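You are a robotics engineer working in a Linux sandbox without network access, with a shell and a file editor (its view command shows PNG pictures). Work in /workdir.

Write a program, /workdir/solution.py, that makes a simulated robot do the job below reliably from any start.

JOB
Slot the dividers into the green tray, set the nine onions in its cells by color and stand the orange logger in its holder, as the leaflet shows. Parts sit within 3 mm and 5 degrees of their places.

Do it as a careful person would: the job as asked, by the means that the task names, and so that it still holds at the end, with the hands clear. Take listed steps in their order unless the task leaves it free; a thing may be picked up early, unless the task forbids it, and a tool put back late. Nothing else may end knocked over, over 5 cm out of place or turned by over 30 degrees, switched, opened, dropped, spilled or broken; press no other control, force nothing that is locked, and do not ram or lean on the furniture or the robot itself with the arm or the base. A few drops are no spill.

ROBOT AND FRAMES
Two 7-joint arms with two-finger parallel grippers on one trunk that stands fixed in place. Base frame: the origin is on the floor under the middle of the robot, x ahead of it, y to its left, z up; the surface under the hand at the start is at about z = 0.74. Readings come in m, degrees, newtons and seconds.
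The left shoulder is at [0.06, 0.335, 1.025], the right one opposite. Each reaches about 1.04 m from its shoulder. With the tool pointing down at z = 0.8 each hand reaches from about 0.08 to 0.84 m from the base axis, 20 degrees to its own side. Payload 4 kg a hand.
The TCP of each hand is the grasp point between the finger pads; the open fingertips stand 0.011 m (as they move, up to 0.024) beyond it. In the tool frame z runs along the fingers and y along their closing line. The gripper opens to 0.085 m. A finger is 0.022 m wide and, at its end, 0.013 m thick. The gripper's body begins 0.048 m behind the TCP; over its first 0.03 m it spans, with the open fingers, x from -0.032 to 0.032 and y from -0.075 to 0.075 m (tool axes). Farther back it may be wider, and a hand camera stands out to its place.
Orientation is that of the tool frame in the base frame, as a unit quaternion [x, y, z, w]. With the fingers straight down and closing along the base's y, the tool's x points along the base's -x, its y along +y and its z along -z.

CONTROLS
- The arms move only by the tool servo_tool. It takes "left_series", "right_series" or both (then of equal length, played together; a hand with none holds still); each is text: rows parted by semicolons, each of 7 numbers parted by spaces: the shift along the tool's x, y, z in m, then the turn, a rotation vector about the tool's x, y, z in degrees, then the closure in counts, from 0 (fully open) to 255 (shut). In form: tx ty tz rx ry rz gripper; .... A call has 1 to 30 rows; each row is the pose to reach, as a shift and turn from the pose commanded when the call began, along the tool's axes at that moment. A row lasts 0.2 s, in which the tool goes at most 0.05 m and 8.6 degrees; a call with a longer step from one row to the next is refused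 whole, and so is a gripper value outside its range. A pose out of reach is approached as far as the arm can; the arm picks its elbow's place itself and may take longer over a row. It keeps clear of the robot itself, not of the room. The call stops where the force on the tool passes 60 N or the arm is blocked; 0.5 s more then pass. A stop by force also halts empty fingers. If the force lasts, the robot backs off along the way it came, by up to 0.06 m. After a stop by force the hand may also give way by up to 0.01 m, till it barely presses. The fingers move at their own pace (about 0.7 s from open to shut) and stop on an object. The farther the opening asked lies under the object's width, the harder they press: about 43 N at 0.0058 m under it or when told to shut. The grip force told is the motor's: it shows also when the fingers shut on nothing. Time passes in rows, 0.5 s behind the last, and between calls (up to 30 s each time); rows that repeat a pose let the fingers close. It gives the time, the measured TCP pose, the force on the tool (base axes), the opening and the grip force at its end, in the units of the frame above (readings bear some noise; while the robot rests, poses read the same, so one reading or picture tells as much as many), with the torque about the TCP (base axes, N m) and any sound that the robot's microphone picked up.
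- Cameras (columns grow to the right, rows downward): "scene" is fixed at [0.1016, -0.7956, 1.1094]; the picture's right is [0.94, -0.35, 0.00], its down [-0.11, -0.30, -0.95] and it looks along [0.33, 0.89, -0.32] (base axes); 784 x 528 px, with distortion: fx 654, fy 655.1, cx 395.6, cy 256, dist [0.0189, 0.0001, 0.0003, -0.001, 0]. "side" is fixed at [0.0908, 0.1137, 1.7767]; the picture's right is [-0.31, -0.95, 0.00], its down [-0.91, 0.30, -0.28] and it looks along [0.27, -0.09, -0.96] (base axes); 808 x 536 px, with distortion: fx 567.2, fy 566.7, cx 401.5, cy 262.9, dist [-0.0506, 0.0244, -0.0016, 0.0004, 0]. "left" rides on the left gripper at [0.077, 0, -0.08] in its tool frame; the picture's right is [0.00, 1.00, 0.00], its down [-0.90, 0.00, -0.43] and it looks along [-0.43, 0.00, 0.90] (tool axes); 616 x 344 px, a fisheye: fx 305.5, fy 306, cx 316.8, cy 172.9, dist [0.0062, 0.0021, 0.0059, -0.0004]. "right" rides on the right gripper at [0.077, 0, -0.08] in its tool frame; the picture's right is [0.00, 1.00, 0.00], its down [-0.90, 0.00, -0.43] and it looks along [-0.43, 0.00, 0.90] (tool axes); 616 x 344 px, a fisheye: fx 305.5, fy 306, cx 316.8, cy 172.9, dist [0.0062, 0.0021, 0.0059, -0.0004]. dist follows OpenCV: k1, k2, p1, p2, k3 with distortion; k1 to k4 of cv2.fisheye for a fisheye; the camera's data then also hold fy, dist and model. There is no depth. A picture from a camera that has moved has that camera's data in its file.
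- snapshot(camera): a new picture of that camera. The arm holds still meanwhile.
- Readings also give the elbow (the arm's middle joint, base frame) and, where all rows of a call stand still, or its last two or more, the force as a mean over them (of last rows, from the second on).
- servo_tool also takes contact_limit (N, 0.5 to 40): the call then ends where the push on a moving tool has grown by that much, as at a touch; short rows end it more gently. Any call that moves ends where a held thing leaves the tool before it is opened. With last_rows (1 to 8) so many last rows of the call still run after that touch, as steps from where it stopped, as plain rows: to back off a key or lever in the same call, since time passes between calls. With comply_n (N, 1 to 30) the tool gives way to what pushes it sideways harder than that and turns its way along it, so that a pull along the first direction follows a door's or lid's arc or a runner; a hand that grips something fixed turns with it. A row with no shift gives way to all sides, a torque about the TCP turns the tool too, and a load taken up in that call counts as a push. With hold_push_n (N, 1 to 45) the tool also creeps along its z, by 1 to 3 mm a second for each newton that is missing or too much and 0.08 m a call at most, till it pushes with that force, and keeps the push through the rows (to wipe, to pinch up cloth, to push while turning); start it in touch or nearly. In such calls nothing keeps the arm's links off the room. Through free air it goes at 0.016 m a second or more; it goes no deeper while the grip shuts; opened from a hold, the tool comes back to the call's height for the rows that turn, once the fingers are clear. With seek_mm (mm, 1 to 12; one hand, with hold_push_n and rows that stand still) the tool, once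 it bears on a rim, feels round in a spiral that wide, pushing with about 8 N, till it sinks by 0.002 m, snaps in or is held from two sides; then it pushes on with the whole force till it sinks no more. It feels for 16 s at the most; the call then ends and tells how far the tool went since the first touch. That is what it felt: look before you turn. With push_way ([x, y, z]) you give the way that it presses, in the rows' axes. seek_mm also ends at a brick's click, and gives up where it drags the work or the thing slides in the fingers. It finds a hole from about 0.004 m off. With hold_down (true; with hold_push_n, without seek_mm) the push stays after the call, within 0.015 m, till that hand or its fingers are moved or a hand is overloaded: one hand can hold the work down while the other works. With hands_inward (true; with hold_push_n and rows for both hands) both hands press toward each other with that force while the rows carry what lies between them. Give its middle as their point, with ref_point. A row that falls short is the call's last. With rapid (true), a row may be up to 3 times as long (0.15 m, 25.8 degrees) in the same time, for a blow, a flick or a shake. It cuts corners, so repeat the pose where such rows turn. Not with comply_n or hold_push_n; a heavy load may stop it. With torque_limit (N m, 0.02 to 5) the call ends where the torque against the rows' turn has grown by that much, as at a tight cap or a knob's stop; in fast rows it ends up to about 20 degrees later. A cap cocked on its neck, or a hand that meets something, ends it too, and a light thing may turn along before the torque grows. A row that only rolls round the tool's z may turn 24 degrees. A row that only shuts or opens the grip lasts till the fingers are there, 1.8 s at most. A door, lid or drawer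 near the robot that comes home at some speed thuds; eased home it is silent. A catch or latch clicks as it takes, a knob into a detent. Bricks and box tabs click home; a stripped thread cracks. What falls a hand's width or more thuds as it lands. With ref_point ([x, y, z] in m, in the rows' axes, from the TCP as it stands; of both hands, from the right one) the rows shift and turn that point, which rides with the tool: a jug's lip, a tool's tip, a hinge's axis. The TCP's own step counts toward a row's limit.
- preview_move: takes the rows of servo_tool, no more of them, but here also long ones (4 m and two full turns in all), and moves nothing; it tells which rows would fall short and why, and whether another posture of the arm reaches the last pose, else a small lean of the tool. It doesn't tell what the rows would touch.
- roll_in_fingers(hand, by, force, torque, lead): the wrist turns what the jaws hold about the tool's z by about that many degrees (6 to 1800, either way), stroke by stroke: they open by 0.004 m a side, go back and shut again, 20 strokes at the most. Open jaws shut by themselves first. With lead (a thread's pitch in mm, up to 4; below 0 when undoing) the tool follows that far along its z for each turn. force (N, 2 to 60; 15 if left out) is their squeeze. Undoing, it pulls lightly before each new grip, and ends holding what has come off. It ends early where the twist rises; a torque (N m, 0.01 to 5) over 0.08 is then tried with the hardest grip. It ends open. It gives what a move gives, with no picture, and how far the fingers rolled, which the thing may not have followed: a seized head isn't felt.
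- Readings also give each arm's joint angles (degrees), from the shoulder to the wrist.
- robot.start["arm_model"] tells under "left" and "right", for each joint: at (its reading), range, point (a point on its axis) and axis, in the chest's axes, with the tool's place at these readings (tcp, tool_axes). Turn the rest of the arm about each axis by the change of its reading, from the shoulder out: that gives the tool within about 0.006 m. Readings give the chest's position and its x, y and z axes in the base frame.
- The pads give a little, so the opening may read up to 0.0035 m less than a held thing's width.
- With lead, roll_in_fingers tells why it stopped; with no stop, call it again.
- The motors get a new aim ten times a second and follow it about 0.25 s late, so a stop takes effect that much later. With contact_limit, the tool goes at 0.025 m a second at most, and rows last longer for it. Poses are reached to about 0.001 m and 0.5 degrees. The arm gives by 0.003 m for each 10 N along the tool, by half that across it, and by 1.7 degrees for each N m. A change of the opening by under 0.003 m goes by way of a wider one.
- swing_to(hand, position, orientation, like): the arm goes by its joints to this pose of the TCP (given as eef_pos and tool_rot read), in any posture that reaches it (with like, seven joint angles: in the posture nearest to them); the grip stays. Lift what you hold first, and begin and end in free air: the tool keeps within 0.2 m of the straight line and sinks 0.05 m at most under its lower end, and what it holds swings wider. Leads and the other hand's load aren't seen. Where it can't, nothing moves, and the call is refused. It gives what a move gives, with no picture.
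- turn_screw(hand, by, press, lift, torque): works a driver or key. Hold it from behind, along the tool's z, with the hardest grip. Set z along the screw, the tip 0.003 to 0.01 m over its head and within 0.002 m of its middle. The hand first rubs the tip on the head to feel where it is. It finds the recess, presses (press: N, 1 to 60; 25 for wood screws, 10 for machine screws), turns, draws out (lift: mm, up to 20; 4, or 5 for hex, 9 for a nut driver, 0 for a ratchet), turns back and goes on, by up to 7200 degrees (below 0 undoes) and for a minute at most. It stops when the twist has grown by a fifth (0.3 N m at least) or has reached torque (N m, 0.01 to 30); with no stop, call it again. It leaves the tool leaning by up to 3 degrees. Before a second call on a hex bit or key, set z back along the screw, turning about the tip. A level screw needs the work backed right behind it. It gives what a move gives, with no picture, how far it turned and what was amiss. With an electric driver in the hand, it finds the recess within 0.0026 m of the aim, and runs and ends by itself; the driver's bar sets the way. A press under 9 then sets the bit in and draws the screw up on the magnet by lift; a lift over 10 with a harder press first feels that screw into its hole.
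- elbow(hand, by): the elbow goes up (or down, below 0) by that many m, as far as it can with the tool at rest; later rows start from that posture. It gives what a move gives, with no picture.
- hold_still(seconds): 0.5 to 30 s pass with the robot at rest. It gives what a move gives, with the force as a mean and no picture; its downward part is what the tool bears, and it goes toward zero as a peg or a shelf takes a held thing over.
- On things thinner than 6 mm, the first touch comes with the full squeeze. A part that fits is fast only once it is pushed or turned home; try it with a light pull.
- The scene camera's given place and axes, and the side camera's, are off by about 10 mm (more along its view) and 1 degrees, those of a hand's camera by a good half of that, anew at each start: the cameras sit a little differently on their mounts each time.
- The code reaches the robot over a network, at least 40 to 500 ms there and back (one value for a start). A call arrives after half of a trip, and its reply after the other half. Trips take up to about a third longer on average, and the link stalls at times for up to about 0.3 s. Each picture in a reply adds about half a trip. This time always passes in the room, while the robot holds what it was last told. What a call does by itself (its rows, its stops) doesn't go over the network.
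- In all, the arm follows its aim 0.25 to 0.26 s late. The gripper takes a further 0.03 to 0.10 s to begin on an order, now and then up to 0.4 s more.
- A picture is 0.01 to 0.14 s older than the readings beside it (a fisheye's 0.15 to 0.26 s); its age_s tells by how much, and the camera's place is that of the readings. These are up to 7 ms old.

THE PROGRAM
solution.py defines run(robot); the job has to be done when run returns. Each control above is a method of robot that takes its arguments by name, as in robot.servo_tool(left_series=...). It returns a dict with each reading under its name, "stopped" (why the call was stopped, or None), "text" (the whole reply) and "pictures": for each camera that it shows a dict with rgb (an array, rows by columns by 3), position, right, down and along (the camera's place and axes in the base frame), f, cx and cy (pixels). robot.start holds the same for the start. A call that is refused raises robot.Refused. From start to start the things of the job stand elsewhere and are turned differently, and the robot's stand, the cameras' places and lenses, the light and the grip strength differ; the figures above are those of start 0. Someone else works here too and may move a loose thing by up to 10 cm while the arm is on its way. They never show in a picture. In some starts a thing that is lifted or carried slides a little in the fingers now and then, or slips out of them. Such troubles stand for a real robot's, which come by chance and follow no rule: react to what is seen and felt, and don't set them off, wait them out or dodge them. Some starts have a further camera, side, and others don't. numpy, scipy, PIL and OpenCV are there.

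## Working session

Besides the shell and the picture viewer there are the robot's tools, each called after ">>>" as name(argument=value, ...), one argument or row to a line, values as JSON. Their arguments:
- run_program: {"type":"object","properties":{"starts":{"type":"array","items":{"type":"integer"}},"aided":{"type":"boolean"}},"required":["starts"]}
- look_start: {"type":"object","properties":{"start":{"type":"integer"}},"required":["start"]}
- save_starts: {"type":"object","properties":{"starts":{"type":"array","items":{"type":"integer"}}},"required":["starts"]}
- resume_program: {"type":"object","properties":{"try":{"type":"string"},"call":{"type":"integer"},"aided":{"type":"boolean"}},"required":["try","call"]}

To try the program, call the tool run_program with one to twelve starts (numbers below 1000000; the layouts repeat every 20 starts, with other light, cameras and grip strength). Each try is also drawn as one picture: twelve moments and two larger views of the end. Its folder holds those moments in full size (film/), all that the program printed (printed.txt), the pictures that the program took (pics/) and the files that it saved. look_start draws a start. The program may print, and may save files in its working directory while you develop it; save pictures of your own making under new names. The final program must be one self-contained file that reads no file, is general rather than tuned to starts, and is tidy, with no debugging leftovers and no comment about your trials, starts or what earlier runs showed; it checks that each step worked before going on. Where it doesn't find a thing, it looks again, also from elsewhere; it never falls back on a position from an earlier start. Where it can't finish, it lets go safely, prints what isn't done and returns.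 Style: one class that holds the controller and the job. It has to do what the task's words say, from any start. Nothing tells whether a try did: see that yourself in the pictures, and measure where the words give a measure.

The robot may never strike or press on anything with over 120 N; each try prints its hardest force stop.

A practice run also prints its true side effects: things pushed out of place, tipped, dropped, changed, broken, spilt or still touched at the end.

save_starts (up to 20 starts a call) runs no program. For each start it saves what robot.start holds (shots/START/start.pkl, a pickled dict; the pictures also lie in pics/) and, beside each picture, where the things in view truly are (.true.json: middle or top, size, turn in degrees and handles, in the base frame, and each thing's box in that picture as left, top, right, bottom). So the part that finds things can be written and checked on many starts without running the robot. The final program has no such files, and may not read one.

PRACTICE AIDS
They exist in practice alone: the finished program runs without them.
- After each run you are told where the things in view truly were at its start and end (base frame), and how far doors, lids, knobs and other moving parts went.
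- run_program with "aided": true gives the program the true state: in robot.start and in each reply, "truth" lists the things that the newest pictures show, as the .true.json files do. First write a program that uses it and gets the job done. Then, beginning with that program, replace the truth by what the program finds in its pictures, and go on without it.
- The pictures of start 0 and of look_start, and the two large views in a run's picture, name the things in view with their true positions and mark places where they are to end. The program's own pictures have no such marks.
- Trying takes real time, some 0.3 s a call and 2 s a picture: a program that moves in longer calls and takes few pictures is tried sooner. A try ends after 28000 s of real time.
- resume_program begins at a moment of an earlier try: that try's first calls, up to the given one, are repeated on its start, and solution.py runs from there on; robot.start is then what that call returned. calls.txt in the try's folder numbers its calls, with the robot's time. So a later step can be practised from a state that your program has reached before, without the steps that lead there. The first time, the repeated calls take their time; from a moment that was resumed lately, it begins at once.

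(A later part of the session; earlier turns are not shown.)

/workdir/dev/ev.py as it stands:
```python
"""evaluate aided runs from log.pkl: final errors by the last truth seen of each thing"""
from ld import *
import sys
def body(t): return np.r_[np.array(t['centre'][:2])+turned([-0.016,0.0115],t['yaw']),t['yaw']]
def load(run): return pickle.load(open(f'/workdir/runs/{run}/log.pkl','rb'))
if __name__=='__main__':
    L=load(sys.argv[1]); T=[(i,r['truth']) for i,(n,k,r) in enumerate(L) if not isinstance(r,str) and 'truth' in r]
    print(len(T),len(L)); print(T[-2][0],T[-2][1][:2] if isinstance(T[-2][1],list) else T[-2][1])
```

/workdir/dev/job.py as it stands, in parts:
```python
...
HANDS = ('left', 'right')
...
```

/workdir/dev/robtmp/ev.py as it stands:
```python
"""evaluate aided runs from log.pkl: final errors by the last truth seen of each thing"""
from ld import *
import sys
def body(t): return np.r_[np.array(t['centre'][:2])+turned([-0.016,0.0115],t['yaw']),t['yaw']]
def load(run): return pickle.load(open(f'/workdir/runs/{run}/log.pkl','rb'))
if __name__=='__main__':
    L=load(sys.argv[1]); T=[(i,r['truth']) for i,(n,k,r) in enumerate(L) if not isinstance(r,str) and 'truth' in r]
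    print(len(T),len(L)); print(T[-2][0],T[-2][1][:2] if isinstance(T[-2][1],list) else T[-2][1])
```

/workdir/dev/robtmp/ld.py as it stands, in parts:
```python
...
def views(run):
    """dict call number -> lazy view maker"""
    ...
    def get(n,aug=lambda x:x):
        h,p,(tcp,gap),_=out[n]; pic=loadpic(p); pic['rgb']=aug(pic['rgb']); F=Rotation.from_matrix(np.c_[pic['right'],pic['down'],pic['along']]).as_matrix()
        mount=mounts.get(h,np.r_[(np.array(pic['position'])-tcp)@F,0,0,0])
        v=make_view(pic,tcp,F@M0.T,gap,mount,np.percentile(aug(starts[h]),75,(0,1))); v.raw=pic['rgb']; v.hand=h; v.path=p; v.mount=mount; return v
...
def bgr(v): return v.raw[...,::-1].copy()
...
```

```bash
cd /workdir/runs; cut_() { awk '/### drop/{f=1} f' $1/trace.txt | grep -v "snap\|fit_tray\|find_tray" | sed -e 's/ M \[[^]]*\]//' -e 's/  */ /g' | cut -c1-150; }; cut_ 031_start712 | awk '/turn_upright/{f=1} f' | head -60; echo; grep -n "turn_upright" 031_start71*/trace.txt | head
```

```text
 > turn_upright(left, white, -1)
 #133 r t287 [0.3494, -0.5624, 0.9585] F [0.05, -0.03, 0.04] gap 0.0599 J [-29 14 13 108 -4 59 5] 
 > park()
 #134 l t291 [0.3511, 0.5633, 0.9599] F [-0.3, -0.6, -0.5] gap 0.0321 J [-35 14 5 107 -1 59 2] 
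 #135 r t295 [0.4085, -0.0148, 0.9268] F [-0.2, 1.9, -0.1] gap 0.0605 J [ 16 23 -28 108 5 37 24] 
 #136 r t298 [0.4212, 0.1023, 0.9198] F [-0.2, 0.5, 0.2] gap 0.0605 J [-27 106 -82 116 25 0 83] 
 #137 r elbow t299 [0.421, 0.1024, 0.9198] F [-0.6, -0.2, 0.3] gap 0.0605 J [-27 106 -82 116 24 0 83] 
 #138 l t302 [0.4207, 0.2904, 0.9411] F [-0.4, 0.4, -0.3] gap 0.0321 J [ 6 15 0 111 0 55 -96] 
 #139 l t307 [0.4203, 0.2197, 0.9403] F [0.2, -0.4, -1.2] gap 0.0321 J [ 13 16 -4 108 1 55 -108] 
 #140 r t308 [0.4208, 0.1023, 0.9198] F [-0.21, -0.38, -0.02] gap 0.032 J [-27 106 -82 116 25 0 83] 
 > release(left, 0.02)
 #141 l t309 [0.4203, 0.22, 0.9404] F [0.22, -0.05, 0.08] gap 0.0514 J [ 13 16 -4 108 2 55 -108] 
 #142 l t311 [0.4196, 0.2203, 0.9765] F [-0.2, -0.2, 0.2] gap 0.0514 J [ 13 14 -4 104 1 62 -108] 
 > roll(right, 90)
 #143 r t314 [0.4213, 0.1023, 0.9195] F [-0.2, -1.1, -0.1] gap 0.032 J [-27 106 -82 115 -18 0 36] 
 > grasp_divider(left, white, [ 0.42 0.22 -90. ], 0.904)
 > grasp(left, [ 0.42 0.22 0.938 -90. 0. ], white divider, [0.42 0.22 0.904], 0.004, 0.016, [[-0.1175, 0, 0.02, 0.02], [0.1175, 0, 0.02, 0.02]])
 #144 l t315 [0.4196, 0.2203, 0.9762] F [-0.15, -0.07, 0.08] gap 0.0195 J [ 13 14 -4 104 1 62 -108] 
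 #145 l t317 [0.4195, 0.2202, 0.9783] F [1.5, 1.1, -0.4] gap 0.0195 J [ 13 14 -4 104 1 62 -108] 
 #146 l t318 [0.4194, 0.2202, 0.9782] F [-0.14, -0.16, 0.05] gap 0.0195 J [ 13 14 -4 104 1 62 -108] 
 #147 l t321 [0.4204, 0.2201, 0.9378] F [0.7, -1.2, 0.3] gap 0.0195 J [ 13 17 -4 109 1 55 -108] 
 #148 l t322 [0.4202, 0.2201, 0.9378] F [-0.37, -0.2, 0.07] gap 0.0038 J [ 13 17 -4 108 1 55 -108] 
 #149 r t324 [0.4212, 0.1023, 0.9194] F [0.08, 0.13, -0.2] gap 0.0601 J [-27 106 -82 116 -18 0 36] 
 > roll(right, 0, 0.09)
 #150 r t326 [0.4208, 0.0124, 0.9196] F [-0.9, -0.1, -0.4] gap 0.0601 J [-41 107 -82 119 25 12 84] 
 > put_back(left)
 > lower(left, [ 0.4769 0.2576 0.784 186.9167 0. ])
 > park()
 #151 r t330 [0.4027, -0.1362, 0.93] F [0.6, 0.1, 0.4] gap 0.0601 J [ -9 16 -39 118 5 36 26] 
 #152 r t333 [0.3487, -0.5619, 0.9623] F [0.1, -0.3, 0.2] gap 0.0601 J [-39 14 0 107 1 59 0] 
 #153 l t337 [0.4779, 0.2578, 0.88] F [1.0, -0.5, -0.7] gap 0.0038 J [ -5 29 -21 105 14 49 -30] 
 #154 l t338 [0.477, 0.2578, 0.8438] F [-1.0, -1.4, -0.1] gap 0.0038 J [ -4 32 -19 107 15 43 -31] 
 #155 l t343 [0.4762, 0.2576, 0.7946] F [-0.2, 0.7, 0.2] gap 0.0038 J [ -2 38 -16 110 18 35 -33] STOP row 19 (left hand): the force on the tool change
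 < lower False
 #156 l t344 [0.4772, 0.2579, 0.7945] F [0.12, -0.14, 0.3] gap 0.0079 J [ -2 38 -16 110 18 35 -33] 
 #157 l t346 [0.4779, 0.2575, 0.7836] F [-0.4, 0.8, 1.0] gap 0.0079 J [ -2 39 -16 110 18 34 -33] 
 #158 l t347 [0.4782, 0.2538, 0.7838] F [0.3, 0.1, 0.5] gap 0.0079 J [ -1 39 -16 109 18 34 -33] 
 #159 l t349 [0.4775, 0.2615, 0.7837] F [-0.1, 0.1, 0.0] gap 0.0079 J [ -2 39 -16 110 18 34 -32] 
 #160 l t350 [0.4773, 0.2576, 0.7836] F [-0.1, -0.1, 0.5] gap 0.0079 J [ -1 39 -16 110 18 34 -33] 
 > release(left, 0.016)
 #161 l t351 [0.4773, 0.2576, 0.7836] F [0.0, 0.28, -0.11] gap 0.0198 J [ -1 39 -16 110 18 34 -33] 
 #162 l t353 [0.4774, 0.2573, 0.819] F [-0.3, 0.4, -0.1] gap 0.0198 J [ -3 35 -18 108 16 39 -31] 
 > find_fallen_divider(left, white)
 #163 l t355 [0.4774, 0.2573, 0.8189] F [0.16, -0.19, 0.07] gap 0.0851 J [ -3 35 -18 108 16 39 -31] 
 #164 l t357 [0.4777, 0.2572, 0.8796] F [0.2, -0.3, -0.7] gap 0.0851 J [ -4 29 -20 104 13 49 -28] 
 #165 l t358 [0.5227, 0.2633, 0.91] F [0.4, 0.4, -0.3] gap 0.0851 J [ -5 31 -20 93 12 58 -25] 
 = measure_divider(view, [ 0.4769 0.2576 186.9167], white) -> [ 0.4764 0.2591 186.6875]
 #167 l t360 [0.5226, 0.2633, 0.9101] F [0.17, -0.3, -0.18] gap 0.0851 J [ -5 31 -20 94 12 58 -25] 
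 #168 l t362 [0.3834, 0.0533, 0.9103] F [0.1, 1.1, 0.2] gap 0.0851 J [ 24 27 -24 102 13 54 -55] 
 #170 l t365 [0.541, 0.0489, 0.9089] F [0.7, 0.7, 0.3] gap 0.0851 J [ 18 42 -22 74 16 67 -43] 
 = divider_miss(view, [ 0.4971 0.0473 272.0721], white) -> inf
 > take_divider(left, white)
 > find_divider(left, white)
 #172 l t366 [0.5406, 0.0489, 0.9097] F [-0.2, 0.25, 0.06] gap 0.0851 J [ 18 42 -22 74 16 67 -43] 
 #173 l t368 [0.4863, 0.3124, 0.9106] F [-0.8, -0.7, 0.5] gap 0.0851 J [-14 26 -22 102 12 54 -19] 
 = search_rack([view]) -> [0.468 0.318 6. ]
 #175 l t371 [0.5153, 0.3046, 0.9099] F [1.1, -0.6, 0.8] gap 0.0851 J [-12 30 -21 96 12 57 -20] 
 = measure_divider(view, [ 0.4699 0.3001 186. ], white) -> [ 0.4723 0.3007 184.6252]
 < find_divider [ 0.4723 0.3007 184.6252]
 > nearest_slot([ 0.4723 0.3007 184.6252])

031_start711/trace.txt:266:    > turn_upright(left, white, -1)
031_start712/trace.txt:235:    > turn_upright(left, white, -1)
```

View /workdir/runs/031_start712/film.png

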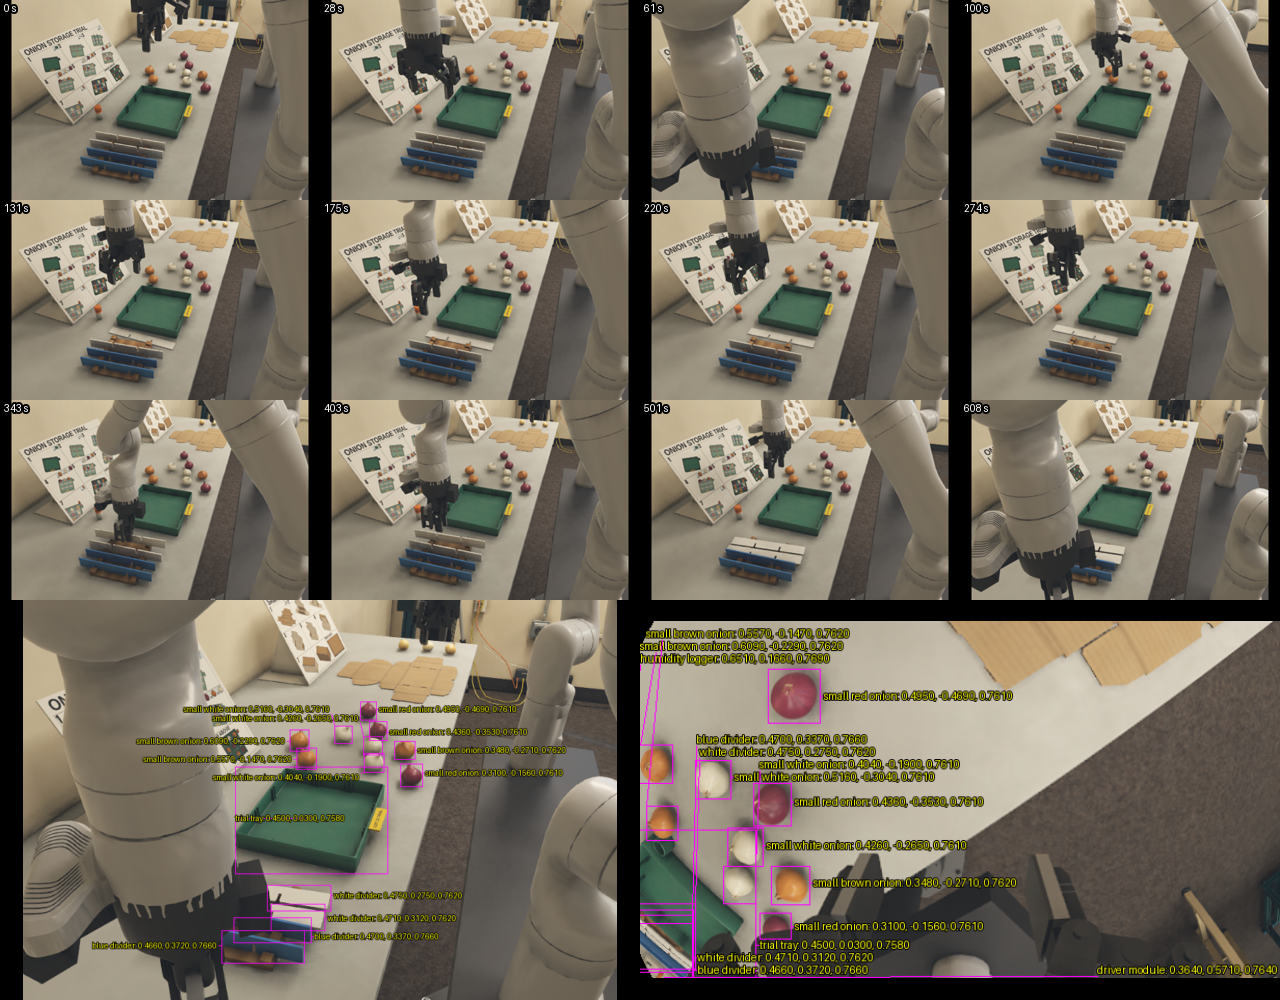

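```bash
cd /workdir/runs; for s in 710 711 712; do echo == $s; awk '/### drop/{f=1} f' 031_start$s/trace.txt | sed -e 's/ M \[[^]]*\]//' -e 's/ J \[[^]]*\]//' -e 's/  */ /g' | grep -B2 "missed the\|> turn_upright" | cut -c1-100 | grep -v "^--" | head -12; done; awk '/### drop/{f=1} f' 031_start712/trace.txt | sed -e 's/ M \[[^]]*\]//' -e 's/ J \[[^]]*\]//' -e 's/  */ /g' | grep -B11 "> turn_upright" | cut -c1-140;  awk '/### drop/{f=1} f' 031_start711/trace.txt | sed -e 's/ M \[[^]]*\]//' -e 's/ J \[[^]]*\]//' -e 's/  */ /g' | grep -B11 "> turn_upright" | cut -c1-140; awk '/> turn_upright/{f=1} f' 031_start711/trace.txt | sed -e 's/ M \[[^]]*\]//' -e 's/ J \[[^]]*\]//' -e 's/  */ /g' | grep "[=<>!] \|STOP" | grep -v "fit_tray\|find_tray"| cut -c1-120 | head -34
```

```text
== 710
 #139 l t333 [0.5158, 0.3099, 0.7632] F [0.1, -0.6, 0.1] gap 0.0428 
 #140 l t335 [0.517, 0.3109, 0.768] F [-0.59, 0.0, 8.01] gap 0.0 
 ! grasp RuntimeError('the fingers missed the white divider')
 #183 l t431 [0.5178, 0.3111, 0.7639] F [-0.2, 0.1, -0.6] gap 0.0416 
 #184 l t433 [0.5194, 0.3121, 0.768] F [0.07, 0.44, 5.38] gap 0.0 
 ! grasp RuntimeError('the fingers missed the white divider')
 #228 l t532 [0.5182, 0.3086, 0.763] F [-0.3, -0.2, -0.2] gap 0.0417 
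 #229 l t533 [0.5233, 0.3034, 0.7736] F [0.56, -2.84, 6.23] gap 0.0 STOP row 2 (left hand): the held
 ! grasp RuntimeError('the fingers missed the white divider')
== 711
 #152 l t344 [0.4232, 0.2975, 0.7933] F [0.4, -0.2, -0.1] gap 0.0319 
 #153 l t346 [0.4231, 0.2966, 0.8799] F [-1.0, 0.3, -0.6] gap 0.0319 
 > turn_upright(left, white, -1)
== 712
 #131 l t284 [0.5213, 0.2129, 0.7934] F [0.0, -0.6, -0.9] gap 0.0321 
 #132 l t286 [0.5209, 0.2124, 0.8801] F [-0.2, -0.3, 0.5] gap 0.0321 
 > turn_upright(left, white, -1)
 #125 snap left
 = fit_fallen_divider([view, view], [ 0.5207 0.2133 0.744 184. 0. ], white) -> {pose=[ 0.5211 0.2131 0.7446 183.0913 -0.5965] top=-1}
 < find_fallen_divider {pose=[ 0.5211 0.2131 0.7446 183.0913 -0.5965] top=-1}
 > grasp(left, [ 0.5209 0.2131 0.7635 183.0913 -0.5965], white divider, [0.5211 0.2131 0.7426], 0.032, 0.01, [[-0.1175, 0, 0.02, 0.02], [0.1
 #126 l t274 [0.551, 0.2145, 0.9688] F [-0.01, -0.24, -0.06] gap 0.042 
 #127 l t276 [0.5211, 0.2123, 0.8801] F [-0.9, 1.3, 0.1] gap 0.042 
 #128 l t278 [0.521, 0.2126, 0.8029] F [0.1, 0.4, 1.3] gap 0.042 
 #129 l t280 [0.5209, 0.2132, 0.7633] F [0.2, 0.2, 0.1] gap 0.042 
 #130 l t282 [0.5211, 0.2095, 0.7656] F [-1.24, -2.7, 2.59] gap 0.0321 
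 #131 l t284 [0.5213, 0.2129, 0.7934] F [0.0, -0.6, -0.9] gap 0.0321 
 #132 l t286 [0.5209, 0.2124, 0.8801] F [-0.2, -0.3, 0.5] gap 0.0321 
 > turn_upright(left, white, -1)
 #146 snap left
 = fit_fallen_divider([view, view], [ 0.4236 0.2964 0.744 166. 0. ], white) -> {pose=[ 0.4234 0.2969 0.7435 166.6763 0.059 ] top=-1}
 < find_fallen_divider {pose=[ 0.4234 0.2969 0.7435 166.6763 0.059 ] top=-1}
 > grasp(left, [ 0.4234 0.2968 0.7634 166.6763 0.059 ], white divider, [0.4234 0.2969 0.7415], 0.032, 0.01, [[-0.1175, 0, 0.02, 0.02], [0.11
 #147 l t333 [0.4531, 0.289, 0.9698] F [-0.01, 0.1, -0.11] gap 0.0421 
 #148 l t335 [0.4237, 0.2968, 0.8792] F [-0.5, -0.6, -0.1] gap 0.0421 
 #149 l t337 [0.4235, 0.2975, 0.8034] F [-0.2, -0.1, 0.3] gap 0.0421 
 #150 l t340 [0.4237, 0.2964, 0.7638] F [-0.7, -0.4, 0.6] gap 0.0421 
 #151 l t341 [0.4235, 0.2947, 0.7648] F [-0.93, -2.72, 2.86] gap 0.0319 
 #152 l t344 [0.4232, 0.2975, 0.7933] F [0.4, -0.2, -0.1] gap 0.0319 
 #153 l t346 [0.4231, 0.2966, 0.8799] F [-1.0, 0.3, -0.6] gap 0.0319 
 > turn_upright(left, white, -1)
 > turn_upright(left, white, -1)
 > park()
 > release(left, 0.02)
 > roll(right, 90)
 > grasp_divider(left, white, [ 0.42 0.22 -90. ], 0.904)
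 > grasp(left, [ 0.42 0.22 0.938 -90. 0. ], white divider, [0.42 0.22 0.904], 0.004, 0.016, [[-0.1175, 0, 0.02, 0.02], [
 > roll(right, 0, 0.09)
 > put_back(left)
 > lower(left, [ 0.4245 0.394 0.784 159.6875 0. ])
 > park()
 #176 l t412 [0.4242, 0.3943, 0.7843] F [-0.9, -0.6, 0.8] gap 0.004 STOP row 25 (left hand): the force on the tool chang
 < lower True
 > release(left, 0.016)
 > find_fallen_divider(left, white)
 = measure_divider(view, [ 0.4245 0.394 159.6875], white) -> [ 0.4246 0.3931 159.2292]
 = search_tray([view], array) -> [ 0.428 0.13 265.6024]
 = divider_miss(view, [ 0.4645 0.133 267.5934], white) -> inf
 > take_divider(left, white)
 > find_divider(left, white)
 = search_rack([view]) -> [ 0.428 0.414 -21. ]
 = measure_divider(view, [ 0.4215 0.3972 159. ], white) -> [ 0.4244 0.3932 159.6875]
 < find_divider [ 0.4244 0.3932 159.6875]
 > nearest_slot([ 0.4244 0.3932 159.6875])
 < nearest_slot [ 0.4244 0.3932 159.6875]
 > grasp_divider(left, white, [ 0.4244 0.3932 159.6875], 0.75)
 > grasp(left, [ 0.4244 0.3932 0.784 159.6875 0. ], white divider, [0.4244 0.3932 0.75 ], 0.004, 0.016, [[-0.1175, 0, 0.
 > slot_in(left, [ 0.4646 0.1332 447.6821], 0.1175)
 #211 l t470 [0.4649, 0.1344, 0.8122] F [-0.1, -0.2, 3.9] gap 0.0038 STOP row 11 (left hand): the force on the tool chan
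 < slot_in False
 > slot_in(left, [ 0.4648 0.1353 447.6797], 0.1175)
 #217 l t481 [0.4654, 0.1344, 0.8123] F [-0.1, -1.7, 2.9] gap 0.0038 STOP row 11 (left hand): the force on the tool chan
 < slot_in False
 > slot_in(left, [ 0.4649 0.1313 447.6591], 0.1175)
 #223 l t492 [0.4646, 0.1326, 0.8121] F [-0.9, -0.5, 3.4] gap 0.0038 STOP row 10 (left hand): the force on the tool chan
```

```bash
cd /workdir/dev; cat > t49.py <<'EOF'
from ev import *
run='031_start711'; out,get=views(run); L=load(run)
ks=[n for n in out if 140<n<260]; print(ks)
for n in ks:
    print(n,[(np.round(t['centre'],4).tolist(),t['yaw'],t['tilt']) for t in L[n][2]['truth'] if 'white divider' in t['name'] or 'tray' in t['name']])
print(L[ks[0]][2]['truth'][1])
ims=[bgr(get(n)) for n in (ks[2],ks[3],ks[7],ks[8])]
cv2.imwrite('../view/a.png',np.vstack([np.hstack(ims[:2]),np.hstack(ims[2:])]))
EOF
OMP_NUM_THREADS=1 python3 t49.py; awk '/> slot_in/{f=1} f' ../runs/031_start711/trace.txt | sed -e 's/ J \[[^]]*\]//' -e 's/  */ /g' | cut -c1-130 | head -14
```

```text
[142, 144, 146, 187, 190, 192, 194, 197, 199, 208, 214, 220, 226, 232, 250, 252, 254, 256]
142 [([0.416, 0.119, 0.758], -92.0, 0), ([0.423, 0.297, 0.742], -13.0, 90), ([0.413, 0.362, 0.766], -20.0, 9)]
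144 [([0.416, 0.119, 0.758], -92.0, 0), ([0.423, 0.297, 0.742], -13.0, 90), ([0.413, 0.362, 0.766], -20.0, 9)]
146 [([0.416, 0.119, 0.758], -92.0, 0), ([0.423, 0.297, 0.742], -13.0, 90), ([0.413, 0.362, 0.766], -20.0, 9)]
187 [([0.416, 0.12, 0.758], -92.0, 0), ([0.425, 0.393, 0.766], -20.0, 0), ([0.412, 0.36, 0.766], -20.0, 0)]
190 [([0.416, 0.12, 0.758], -92.0, 0), ([0.425, 0.393, 0.766], -20.0, 0), ([0.412, 0.36, 0.766], -20.0, 0)]
192 [([0.416, 0.12, 0.758], -92.0, 0), ([0.425, 0.393, 0.766], -20.0, 0), ([0.412, 0.36, 0.766], -20.0, 0)]
194 [([0.416, 0.12, 0.758], -92.0, 0), ([0.425, 0.393, 0.766], -20.0, 0), ([0.412, 0.36, 0.766], -20.0, 0)]
197 [([0.416, 0.12, 0.758], -92.0, 0), ([0.425, 0.393, 0.766], -20.0, 0), ([0.412, 0.36, 0.766], -20.0, 0)]
199 [([0.416, 0.12, 0.758], -92.0, 0), ([0.425, 0.393, 0.766], -20.0, 0), ([0.412, 0.36, 0.766], -20.0, 0)]
208 [([0.416, 0.12, 0.758], -92.0, 0), ([0.463, 0.092, 0.875], -92.0, 1), ([0.412, 0.36, 0.766], -20.0, 0)]
214 [([0.416, 0.12, 0.758], -92.0, 0), ([0.463, 0.093, 0.873], -92.0, 5), ([0.412, 0.36, 0.766], -20.0, 0)]
220 [([0.416, 0.12, 0.758], -92.0, 0), ([0.463, 0.095, 0.872], -92.0, 5), ([0.412, 0.36, 0.766], -20.0, 0)]
226 [([0.416, 0.12, 0.758], -92.0, 0), ([0.463, 0.094, 0.871], -92.0, 5), ([0.412, 0.36, 0.766], -20.0, 0)]
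232 [([0.416, 0.12, 0.758], -92.0, 0), ([0.463, 0.093, 0.875], -92.0, 5), ([0.412, 0.36, 0.766], -20.0, 0)]
250 [([0.416, 0.119, 0.758], -92.0, 0), ([0.428, 0.409, 0.762], -20.0, 90), ([0.412, 0.36, 0.766], -20.0, 0)]
252 [([0.416, 0.119, 0.758], -92.0, 0), ([0.428, 0.409, 0.762], -20.0, 90), ([0.412, 0.36, 0.766], -20.0, 0)]
254 [([0.416, 0.119, 0.758], -92.0, 0), ([0.428, 0.409, 0.762], -20.0, 90), ([0.412, 0.36, 0.766], -20.0, 0)]
256 [([0.416, 0.119, 0.758], -92.0, 0), ([0.428, 0.409, 0.762], -20.0, 90), ([0.412, 0.36, 0.766], -20.0, 0)]
{'name': 'white divider', 'centre': [0.423, 0.297, 0.742], 'size': [0.235, 0.004, 0.032], 'yaw': -13.0, 'tilt': 90, 'foot_top_z': [0.74, 0.744]}
 > slot_in(left, [ 0.4646 0.1332 447.6821], 0.1175)
 #209 l t465 [0.4649, 0.1352, 0.8418] F [0.1, 0.1, -0.1] M [-0.02, -0.03, 0.02] gap 0.0038 
 #210 l t467 [0.4644, 0.1342, 0.8218] F [2.3, 1.1, 0.7] M [0.11, 0.0, -0.02] gap 0.0038 
 #211 l t470 [0.4649, 0.1344, 0.8122] F [-0.1, -0.2, 3.9] M [0.14, 0.01, 0.01] gap 0.0038 STOP row 11 (left hand): the force on th
 < slot_in False
 > find_tray(left, 180.0, [0. 0.037], 0.1175)
 #212 l t472 [0.4649, 0.1337, 0.8783] F [-0.1, -1.0, -0.1] M [0.02, 0.01, 0.03] gap 0.0038 
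 #213 l t473 [0.463, 0.0924, 0.9088] F [-0.3, 0.1, -0.9] M [0.02, -0.03, 0.02] gap 0.0038 
 #214 snap left
 = fit_tray([view], [ 0.4277 0.1347 267.6821]) -> [[ 0.4278 0.1348 267.6797], None]
 > slot_in(left, [ 0.4648 0.1353 447.6797], 0.1175)
 #215 l t476 [0.4645, 0.1356, 0.8407] F [-0.1, 0.8, 0.5] M [-0.03, 0.01, 0.0] gap 0.0038 
 #216 l t478 [0.4649, 0.136, 0.82] F [0.4, -0.3, 0.5] M [0.01, -0.01, 0.02] gap 0.0038 
 #217 l t481 [0.4654, 0.1344, 0.8123] F [-0.1, -1.7, 2.9] M [0.05, -0.01, 0.02] gap 0.0038 STOP row 11 (left hand): the force on t
```

View /workdir/view/a.png

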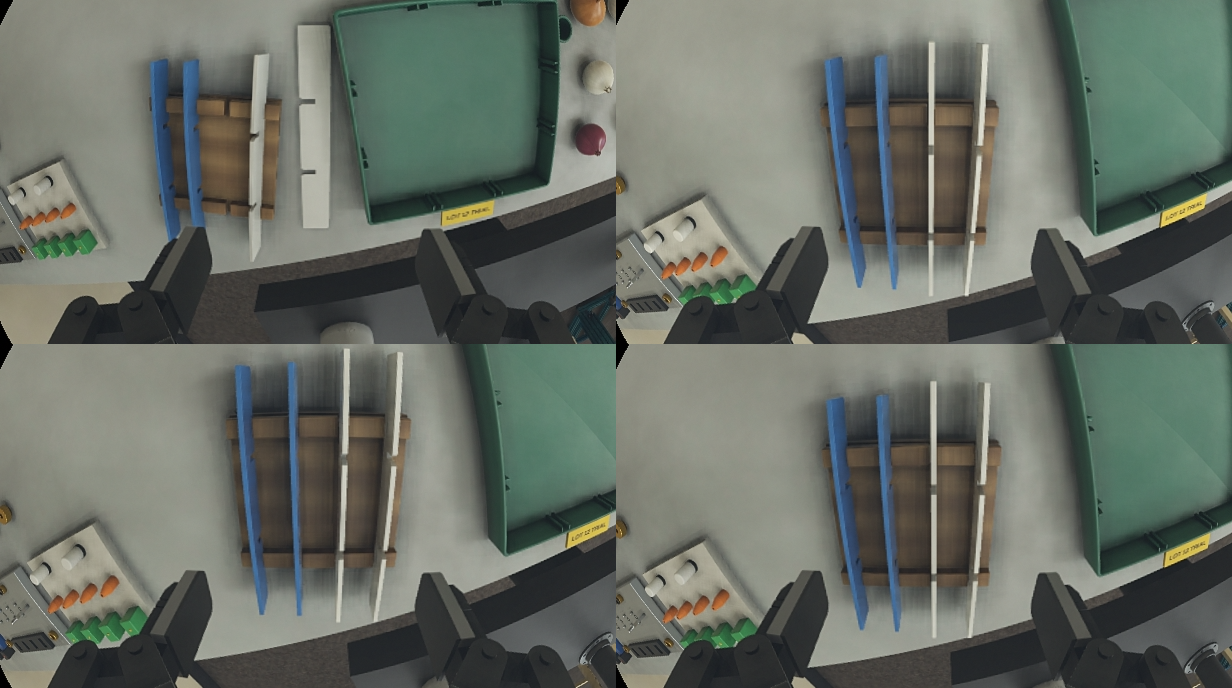

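```bash
cd /workdir/dev; sed -e 's/ J \[[^]]*\]//' -e 's/  */ /g' ../runs/031_start711/trace.txt | awk '/#199 /{f=1} /#209 /{f=0} /#233 /{f=1} /#250 /{f=0} f' | cut -c1-130; cat > t50.py <<'EOF'
"""where held dividers hang relative to the TCP, over all aided runs"""
from ev import *
rows=[]
for d in sorted(glob.glob('/workdir/runs/*/log.pkl')):
    run=d.split('/')[-2]
    try: L=load(run)
    except Exception: continue
    last={}
    for n,(name,kw,r) in enumerate(L):
        if isinstance(r,str): continue
        for h in HANDS:
            if h+'_eef_pos' in r: last[h]=(np.array(r[h+'_eef_pos']),r[h+'_finger_gap'],Rotation.from_quat(r[h+'_tool_rot']).as_matrix())
        if name=='snapshot' and 'truth' in r:
            p,g,R=last[kw['camera']]
            for t in r['truth']:
                if p[2]>0.87 and 0.002<g<0.006 and 'divider' in t['name'] and t['centre'][2]>0.83:
                    rows.append((run,n,((np.array(t['centre'])-p)@R*1e3).round(1),t['tilt']))
                if p[2]>0.87 and 0.04<g<0.055 and 'onion' in t['name'] and t['centre'][2]>0.83:
                    o=(np.array(t['centre'])-p)@R*1e3
                    if abs(o[2]-16)>4 or abs(o[0])>3: print('onion',run,n,o.round(1))
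print(len(rows))
for r in rows:
    if abs(r[2][2]-18)>2.5 or abs(r[2][0])>3 or r[3]>2: print(*r)
EOF
python3 t50.py | awk '{k=$1 $2; if ($1=="onion") print; else if (c[$1]++<2) print}' | head -60
```

```text
 #199 snap left
 = measure_divider(view, [ 0.4215 0.3972 159. ], white) -> [ 0.4244 0.3932 159.6875]
 < find_divider [ 0.4244 0.3932 159.6875]
 > nearest_slot([ 0.4244 0.3932 159.6875])
 < nearest_slot [ 0.4244 0.3932 159.6875]
 > grasp_divider(left, white, [ 0.4244 0.3932 159.6875], 0.75)
 > grasp(left, [ 0.4244 0.3932 0.784 159.6875 0. ], white divider, [0.4244 0.3932 0.75 ], 0.004, 0.016, [[-0.1175, 0, 0.02, 0.02],
 #200 l t447 [0.464, 0.3805, 0.9098] F [-0.18, -0.06, 0.01] M [-0.01, 0.0, 0.01] gap 0.0198 
 #201 l t449 [0.4235, 0.393, 0.8799] F [0.3, 0.1, 0.0] M [0.0, -0.01, -0.04] gap 0.0198 
 #202 l t450 [0.4236, 0.3929, 0.8231] F [-0.2, -0.8, -0.2] M [-0.02, -0.02, 0.03] gap 0.0198 
 #203 l t453 [0.424, 0.3935, 0.7836] F [0.2, 0.8, 0.7] M [-0.03, 0.01, 0.03] gap 0.0198 
 #204 l t455 [0.424, 0.3936, 0.7837] F [0.23, 0.29, 0.04] M [0.01, -0.02, 0.0] gap 0.0038 
 #205 l t457 [0.4248, 0.3931, 0.814] F [-0.1, 0.3, -0.4] M [0.01, 0.02, -0.02] gap 0.0038 
 #206 l t459 [0.4242, 0.3937, 0.8805] F [0.3, 0.1, -0.3] M [-0.01, -0.04, -0.03] gap 0.0038 
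 > find_tray(left, 180.0, [0. 0.037], 0.1175)
 #207 l t462 [0.4623, 0.0921, 0.9102] F [-0.1, -0.4, 0.2] M [-0.02, 0.01, 0.02] gap 0.0038 
 #208 snap left
 = fit_tray([view], [ 0.4276 0.1346 267.5934]) -> [[ 0.4277 0.1347 267.6821], None]
 > slot_in(left, [ 0.4646 0.1332 447.6821], 0.1175)
 #233 l t508 [0.4665, 0.1336, 0.8413] F [0.0, -0.3, -0.2] M [-0.01, -0.01, -0.02] gap 0.0038 
 #234 l t510 [0.4664, 0.1344, 0.822] F [-0.8, 0.0, 0.6] M [0.02, 0.04, 0.03] gap 0.0038 
 #235 l t513 [0.467, 0.1351, 0.8123] F [0.0, 0.5, 0.4] M [0.07, 0.03, -0.1] gap 0.0038 STOP row 10 (left hand): the force on the t
 < slot_in False
! fill_slot RuntimeError('the white divider would not go into its slot')
> put_back(left)
 > lower(left, [ 0.4244 0.3932 0.784 159.6875 0. ])
 #236 l t515 [0.4674, 0.1354, 0.8784] F [0.7, -0.7, 0.0] M [-0.02, 0.01, -0.03] gap 0.0038 
 #237 l t518 [0.4234, 0.3933, 0.878] F [-0.1, 0.7, -0.3] M [0.0, 0.0, 0.0] gap 0.0038 
 #238 l t520 [0.4237, 0.3935, 0.8427] F [0.2, 0.0, -1.3] M [-0.02, 0.02, 0.0] gap 0.0038 
 #239 l t523 [0.4237, 0.3926, 0.8166] F [-1.1, 0.1, -0.7] M [-0.02, -0.04, 0.01] gap 0.0038 STOP row 9 (left hand): the force on t
 < lower False
 #240 l t524 [0.4224, 0.3929, 0.8167] F [-0.11, 0.03, -0.17] M [-0.01, -0.01, -0.02] gap 0.0083 
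 #241 l t528 [0.4243, 0.3938, 0.7881] F [0.1, 0.6, 0.0] M [-0.06, 0.0, 0.0] gap 0.0083 STOP row 17 (left hand): the force on the t
 #242 l t529 [0.424, 0.3926, 0.7882] F [0.3, -0.2, 0.6] M [-0.01, -0.01, 0.02] gap 0.0083 STOP row 2 (left hand): the force on the
 #243 l t530 [0.4248, 0.394, 0.7881] F [0.1, -0.5, 0.1] M [0.01, 0.0, 0.01] gap 0.0083 STOP row 3 (left hand): the force on the to
 #244 l t531 [0.4245, 0.3937, 0.7881] F [0.1, 0.1, 0.5] M [0.01, -0.01, -0.02] gap 0.0083 STOP row 2 (left hand): the force on the
 > release(left, 0.016)
 #245 l t533 [0.4245, 0.3936, 0.7881] F [0.05, 0.07, 0.01] M [-0.03, 0.0, 0.02] gap 0.0202 
 #246 l t535 [0.4247, 0.3942, 0.8232] F [-0.3, -0.6, -0.7] M [0.0, 0.0, -0.01] gap 0.0202 
#247 l t537 [0.4242, 0.3942, 0.8803] F [0.2, 0.3, 1.1] M [0.0, 0.0, -0.03] gap 0.0202 
> fill_slot(white, [0.0, 0.037, 0.0])
 > retrieve_divider(left, white)
 > find_fallen_divider(left, white)
 #248 l t539 [0.4242, 0.3938, 0.8802] F [0.17, 0.0, -0.23] M [0.0, 0.01, 0.0] gap 0.0854 
 #249 l t540 [0.4666, 0.3773, 0.9102] F [0.4, -0.1, -0.7] M [-0.01, -0.02, -0.03] gap 0.0854 Traceback (most recent call last):
  File "/workdir/dev/t50.py", line 9, in <module>
    for n,(name,kw,r) in enumerate(L):
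          ^^^^^^^^^^^
ValueError: too many values to unpack (expected 3)
```

```bash
cd /workdir/dev; sed -i 's/    last={}/    last={}\n    if not isinstance(L,list) or len(L[0])!=3: continue/' t50.py; python3 t50.py | awk '{k=$1 $2; if ($1=="onion") {if (d[$2]++<3) print} else if (c[$1]++<2) print}' | head -70
```

```text
onion 014_start10 152 [ 0.   1.4 11.5]
onion 014_start15 232 [ 1.1  0.9 12. ]
onion 014_start15 255 [ 2.1  0.3 11. ]
onion 014_start15 277 [-0.6  0.6 10.8]
onion 015_start0 462 [ 1.  -0.  11.7]
onion 015_start2 373 [ 0.3  0.2 11.8]
onion 015_start2 395 [-0.1 -0.8 11. ]
onion 015_start2 417 [ 0.5 -0.6 11.5]
onion 015_start7 248 [ 0.6 -0.6 11.1]
onion 015_start7 408 [-2.5  0.2 11.4]
onion 015_start7 435 [ 0.7  0.  10.8]
onion 015_start9 422 [-1.1  0.4 11.9]
onion 015_start9 444 [-0.2  0.1 11.8]
onion 015_start9 492 [ 0.4 -0.5 11.4]
onion 016_start13 199 [ 0.7  0.1 11.1]
onion 016_start13 244 [-2.4  0.7 10.9]
onion 016_start14 222 [-0.5  0.5 11. ]
onion 016_start17 167 [ 0.6 -0.7 11.7]
onion 016_start17 239 [-0.2  0.2 10.7]
onion 016_start17 261 [ 0.7  0.9 11.9]
onion 016_start18 241 [-0.9  0.  11.1]
onion 016_start18 265 [-0.2 -0.1 11.5]
onion 016_start18 303 [ 0.6  0.4 12. ]
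onion 017_start101 153 [-0.3  0.  10.7]
onion 017_start101 197 [-1.4 -0.2 11.9]
onion 017_start101 265 [-1.3 -0.3  9.6]
onion 017_start103 241 [ 0.1  1.  12. ]
onion 017_start103 263 [ 1.5  0.2 11.5]
onion 017_start103 286 [-1.4  1.1 11.9]
onion 017_start106 152 [-0.1  0.4 11.1]
onion 017_start106 241 [ 2.8 -0.9 11.3]
onion 017_start106 263 [ 1.7 -0.5 11. ]
onion 017_start111 153 [ 0.7  0.6 11.7]
onion 017_start111 266 [ 1.8  0.1 10.7]
onion 017_start111 310 [-0.9  0.4 11.7]
onion 017_start112 152 [ 0.3 -0.5 11.8]
onion 017_start112 308 [ 0.1 -1.2 11.5]
onion 019_start104 152 [-0.6  0.5 11.7]
onion 019_start104 262 [ 0.1 -0.2 11.5]
onion 019_start104 284 [-0.5  1.  11.7]
onion 019_start105 283 [-1.1 -0.1 11.6]
onion 019_start105 328 [ 0.9  0.4 11.8]
onion 019_start105 350 [ 1.3  0.2 11.6]
onion 019_start107 196 [ 0.5  0.9 11.9]
onion 019_start107 287 [ 0.3 -0.4 11.8]
onion 019_start108 243 [-3.1 -0.  10.4]
onion 019_start108 311 [ 0.3 -0.2 10.9]
onion 019_start116 152 [ 0.3 -0.4 11.7]
onion 019_start116 347 [ 0.9 -0.3 10.7]
onion 019_start119 153 [ 0.4  0.2 11.4]
onion 019_start119 220 [-1.   0.3 11.4]
onion 019_start119 265 [ 0.4  1.  11.1]
onion 019_start123 227 [ 0.4 -0.4 11.8]
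onion 019_start123 338 [ 0.8 -0.4 11.8]
onion 019_start123 361 [ 0.4  0.6 11.4]
onion 019_start137 152 [ 1.  -0.3 11.5]
onion 019_start137 265 [ 2.   0.  11.7]
onion 019_start137 287 [ 0.1 -0.3 11.6]
onion 020_start123 168 [ 0.9 -1.  10. ]
onion 020_start123 234 [ 2.4 -0.1 10.9]
onion 020_start123 355 [-0.7 -0.3 11.7]
onion 020_start140 294 [-0.6 -0.  11.4]
onion 020_start142 190 [ 0.4 -0.  11.7]
onion 020_start142 278 [ 1.  -1.  11.4]
onion 020_start142 300 [ 1.3 -0.5 11.1]
onion 020_start144 168 [-0.1  0.5 10.7]
onion 020_start144 256 [-0.2  0.6 12. ]
onion 020_start144 323 [ 0.3  0.5 11.9]
onion 020_start147 297 [-0.4  0.4 10.4]
onion 020_start147 380 [ 1.3  0.8 10.4]
```

```bash
cd /workdir/dev; sed -i 's/abs(o\[2\]-16)>4 or abs(o\[0\])>3/abs(o[2]-12.5)>4 or abs(o[0])>4/' t50.py; python3 t50.py | awk '{k=$1 $2; if ($1=="onion") {if (d[$2]++<2) print} else if (c[$1]++<2) print}' | head -50
```

```text
295
015_start2 122 [-0.2 -0.  20.7] 0
015_start7 121 [ 0.2  0.  21.1] 0
015_start9 49 [ 0.1 -0.4 20.9] 0
016_start14 127 [ 0.3  0.3 21.1] 0
017_start103 76 [-0.5  0.3 18.5] 8
019_start108 76 [-0.7 -0.1 17.6] 8
019_start123 151 [-0.9  0.2 18. ] 8
020_start123 52 [ 0.1 -0.2 18.8] 8
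020_start123 112 [-0.7 -0.3 21.2] 0
020_start140 112 [-0.4  0.1 21.4] 0
027_start702 101 [ 2.4 -0.1 10.3] 2
027_start702 108 [ 1.9 -0.2  9.8] 5
027_start703 52 [-1.1  0.3 17.6] 8
027_start703 252 [-0.6  0.2 11.8] 5
027_start705 100 [6.9 0.4 7.2] 9
027_start705 289 [ 0.2  0.  17. ] 4
028_start701 55 [ 0.3 -0.6 18.1] 8
028_start701 62 [ 0.1  0.3 18.3] 8
028_start702 130 [ 0.8 -0.4 17.6] 7
028_start702 137 [ 0.8 -0.2 17.4] 7
028_start703 97 [-1.  -0.6 18.1] 8
028_start703 129 [-0.2  0.2 17.6] 7
028_start705 85 [-0.3  0.6 22.3] 0
029_start702 131 [ 1.6 -0.1 18.1] 7
029_start702 138 [ 1.3 -0.1 17.9] 7
029_start707 55 [-0.3 -0.5 18.9] 7
029_start707 62 [ 0.2 -0.3 19.4] 8
029_start708 55 [-0.1 -0.3 17.3] 7
029_start708 62 [ 0.5  0.2 17.7] 8
031_start711 208 [-0.1 -0.7 35.2] 1
031_start711 214 [-0.6  0.  35.8] 5
```

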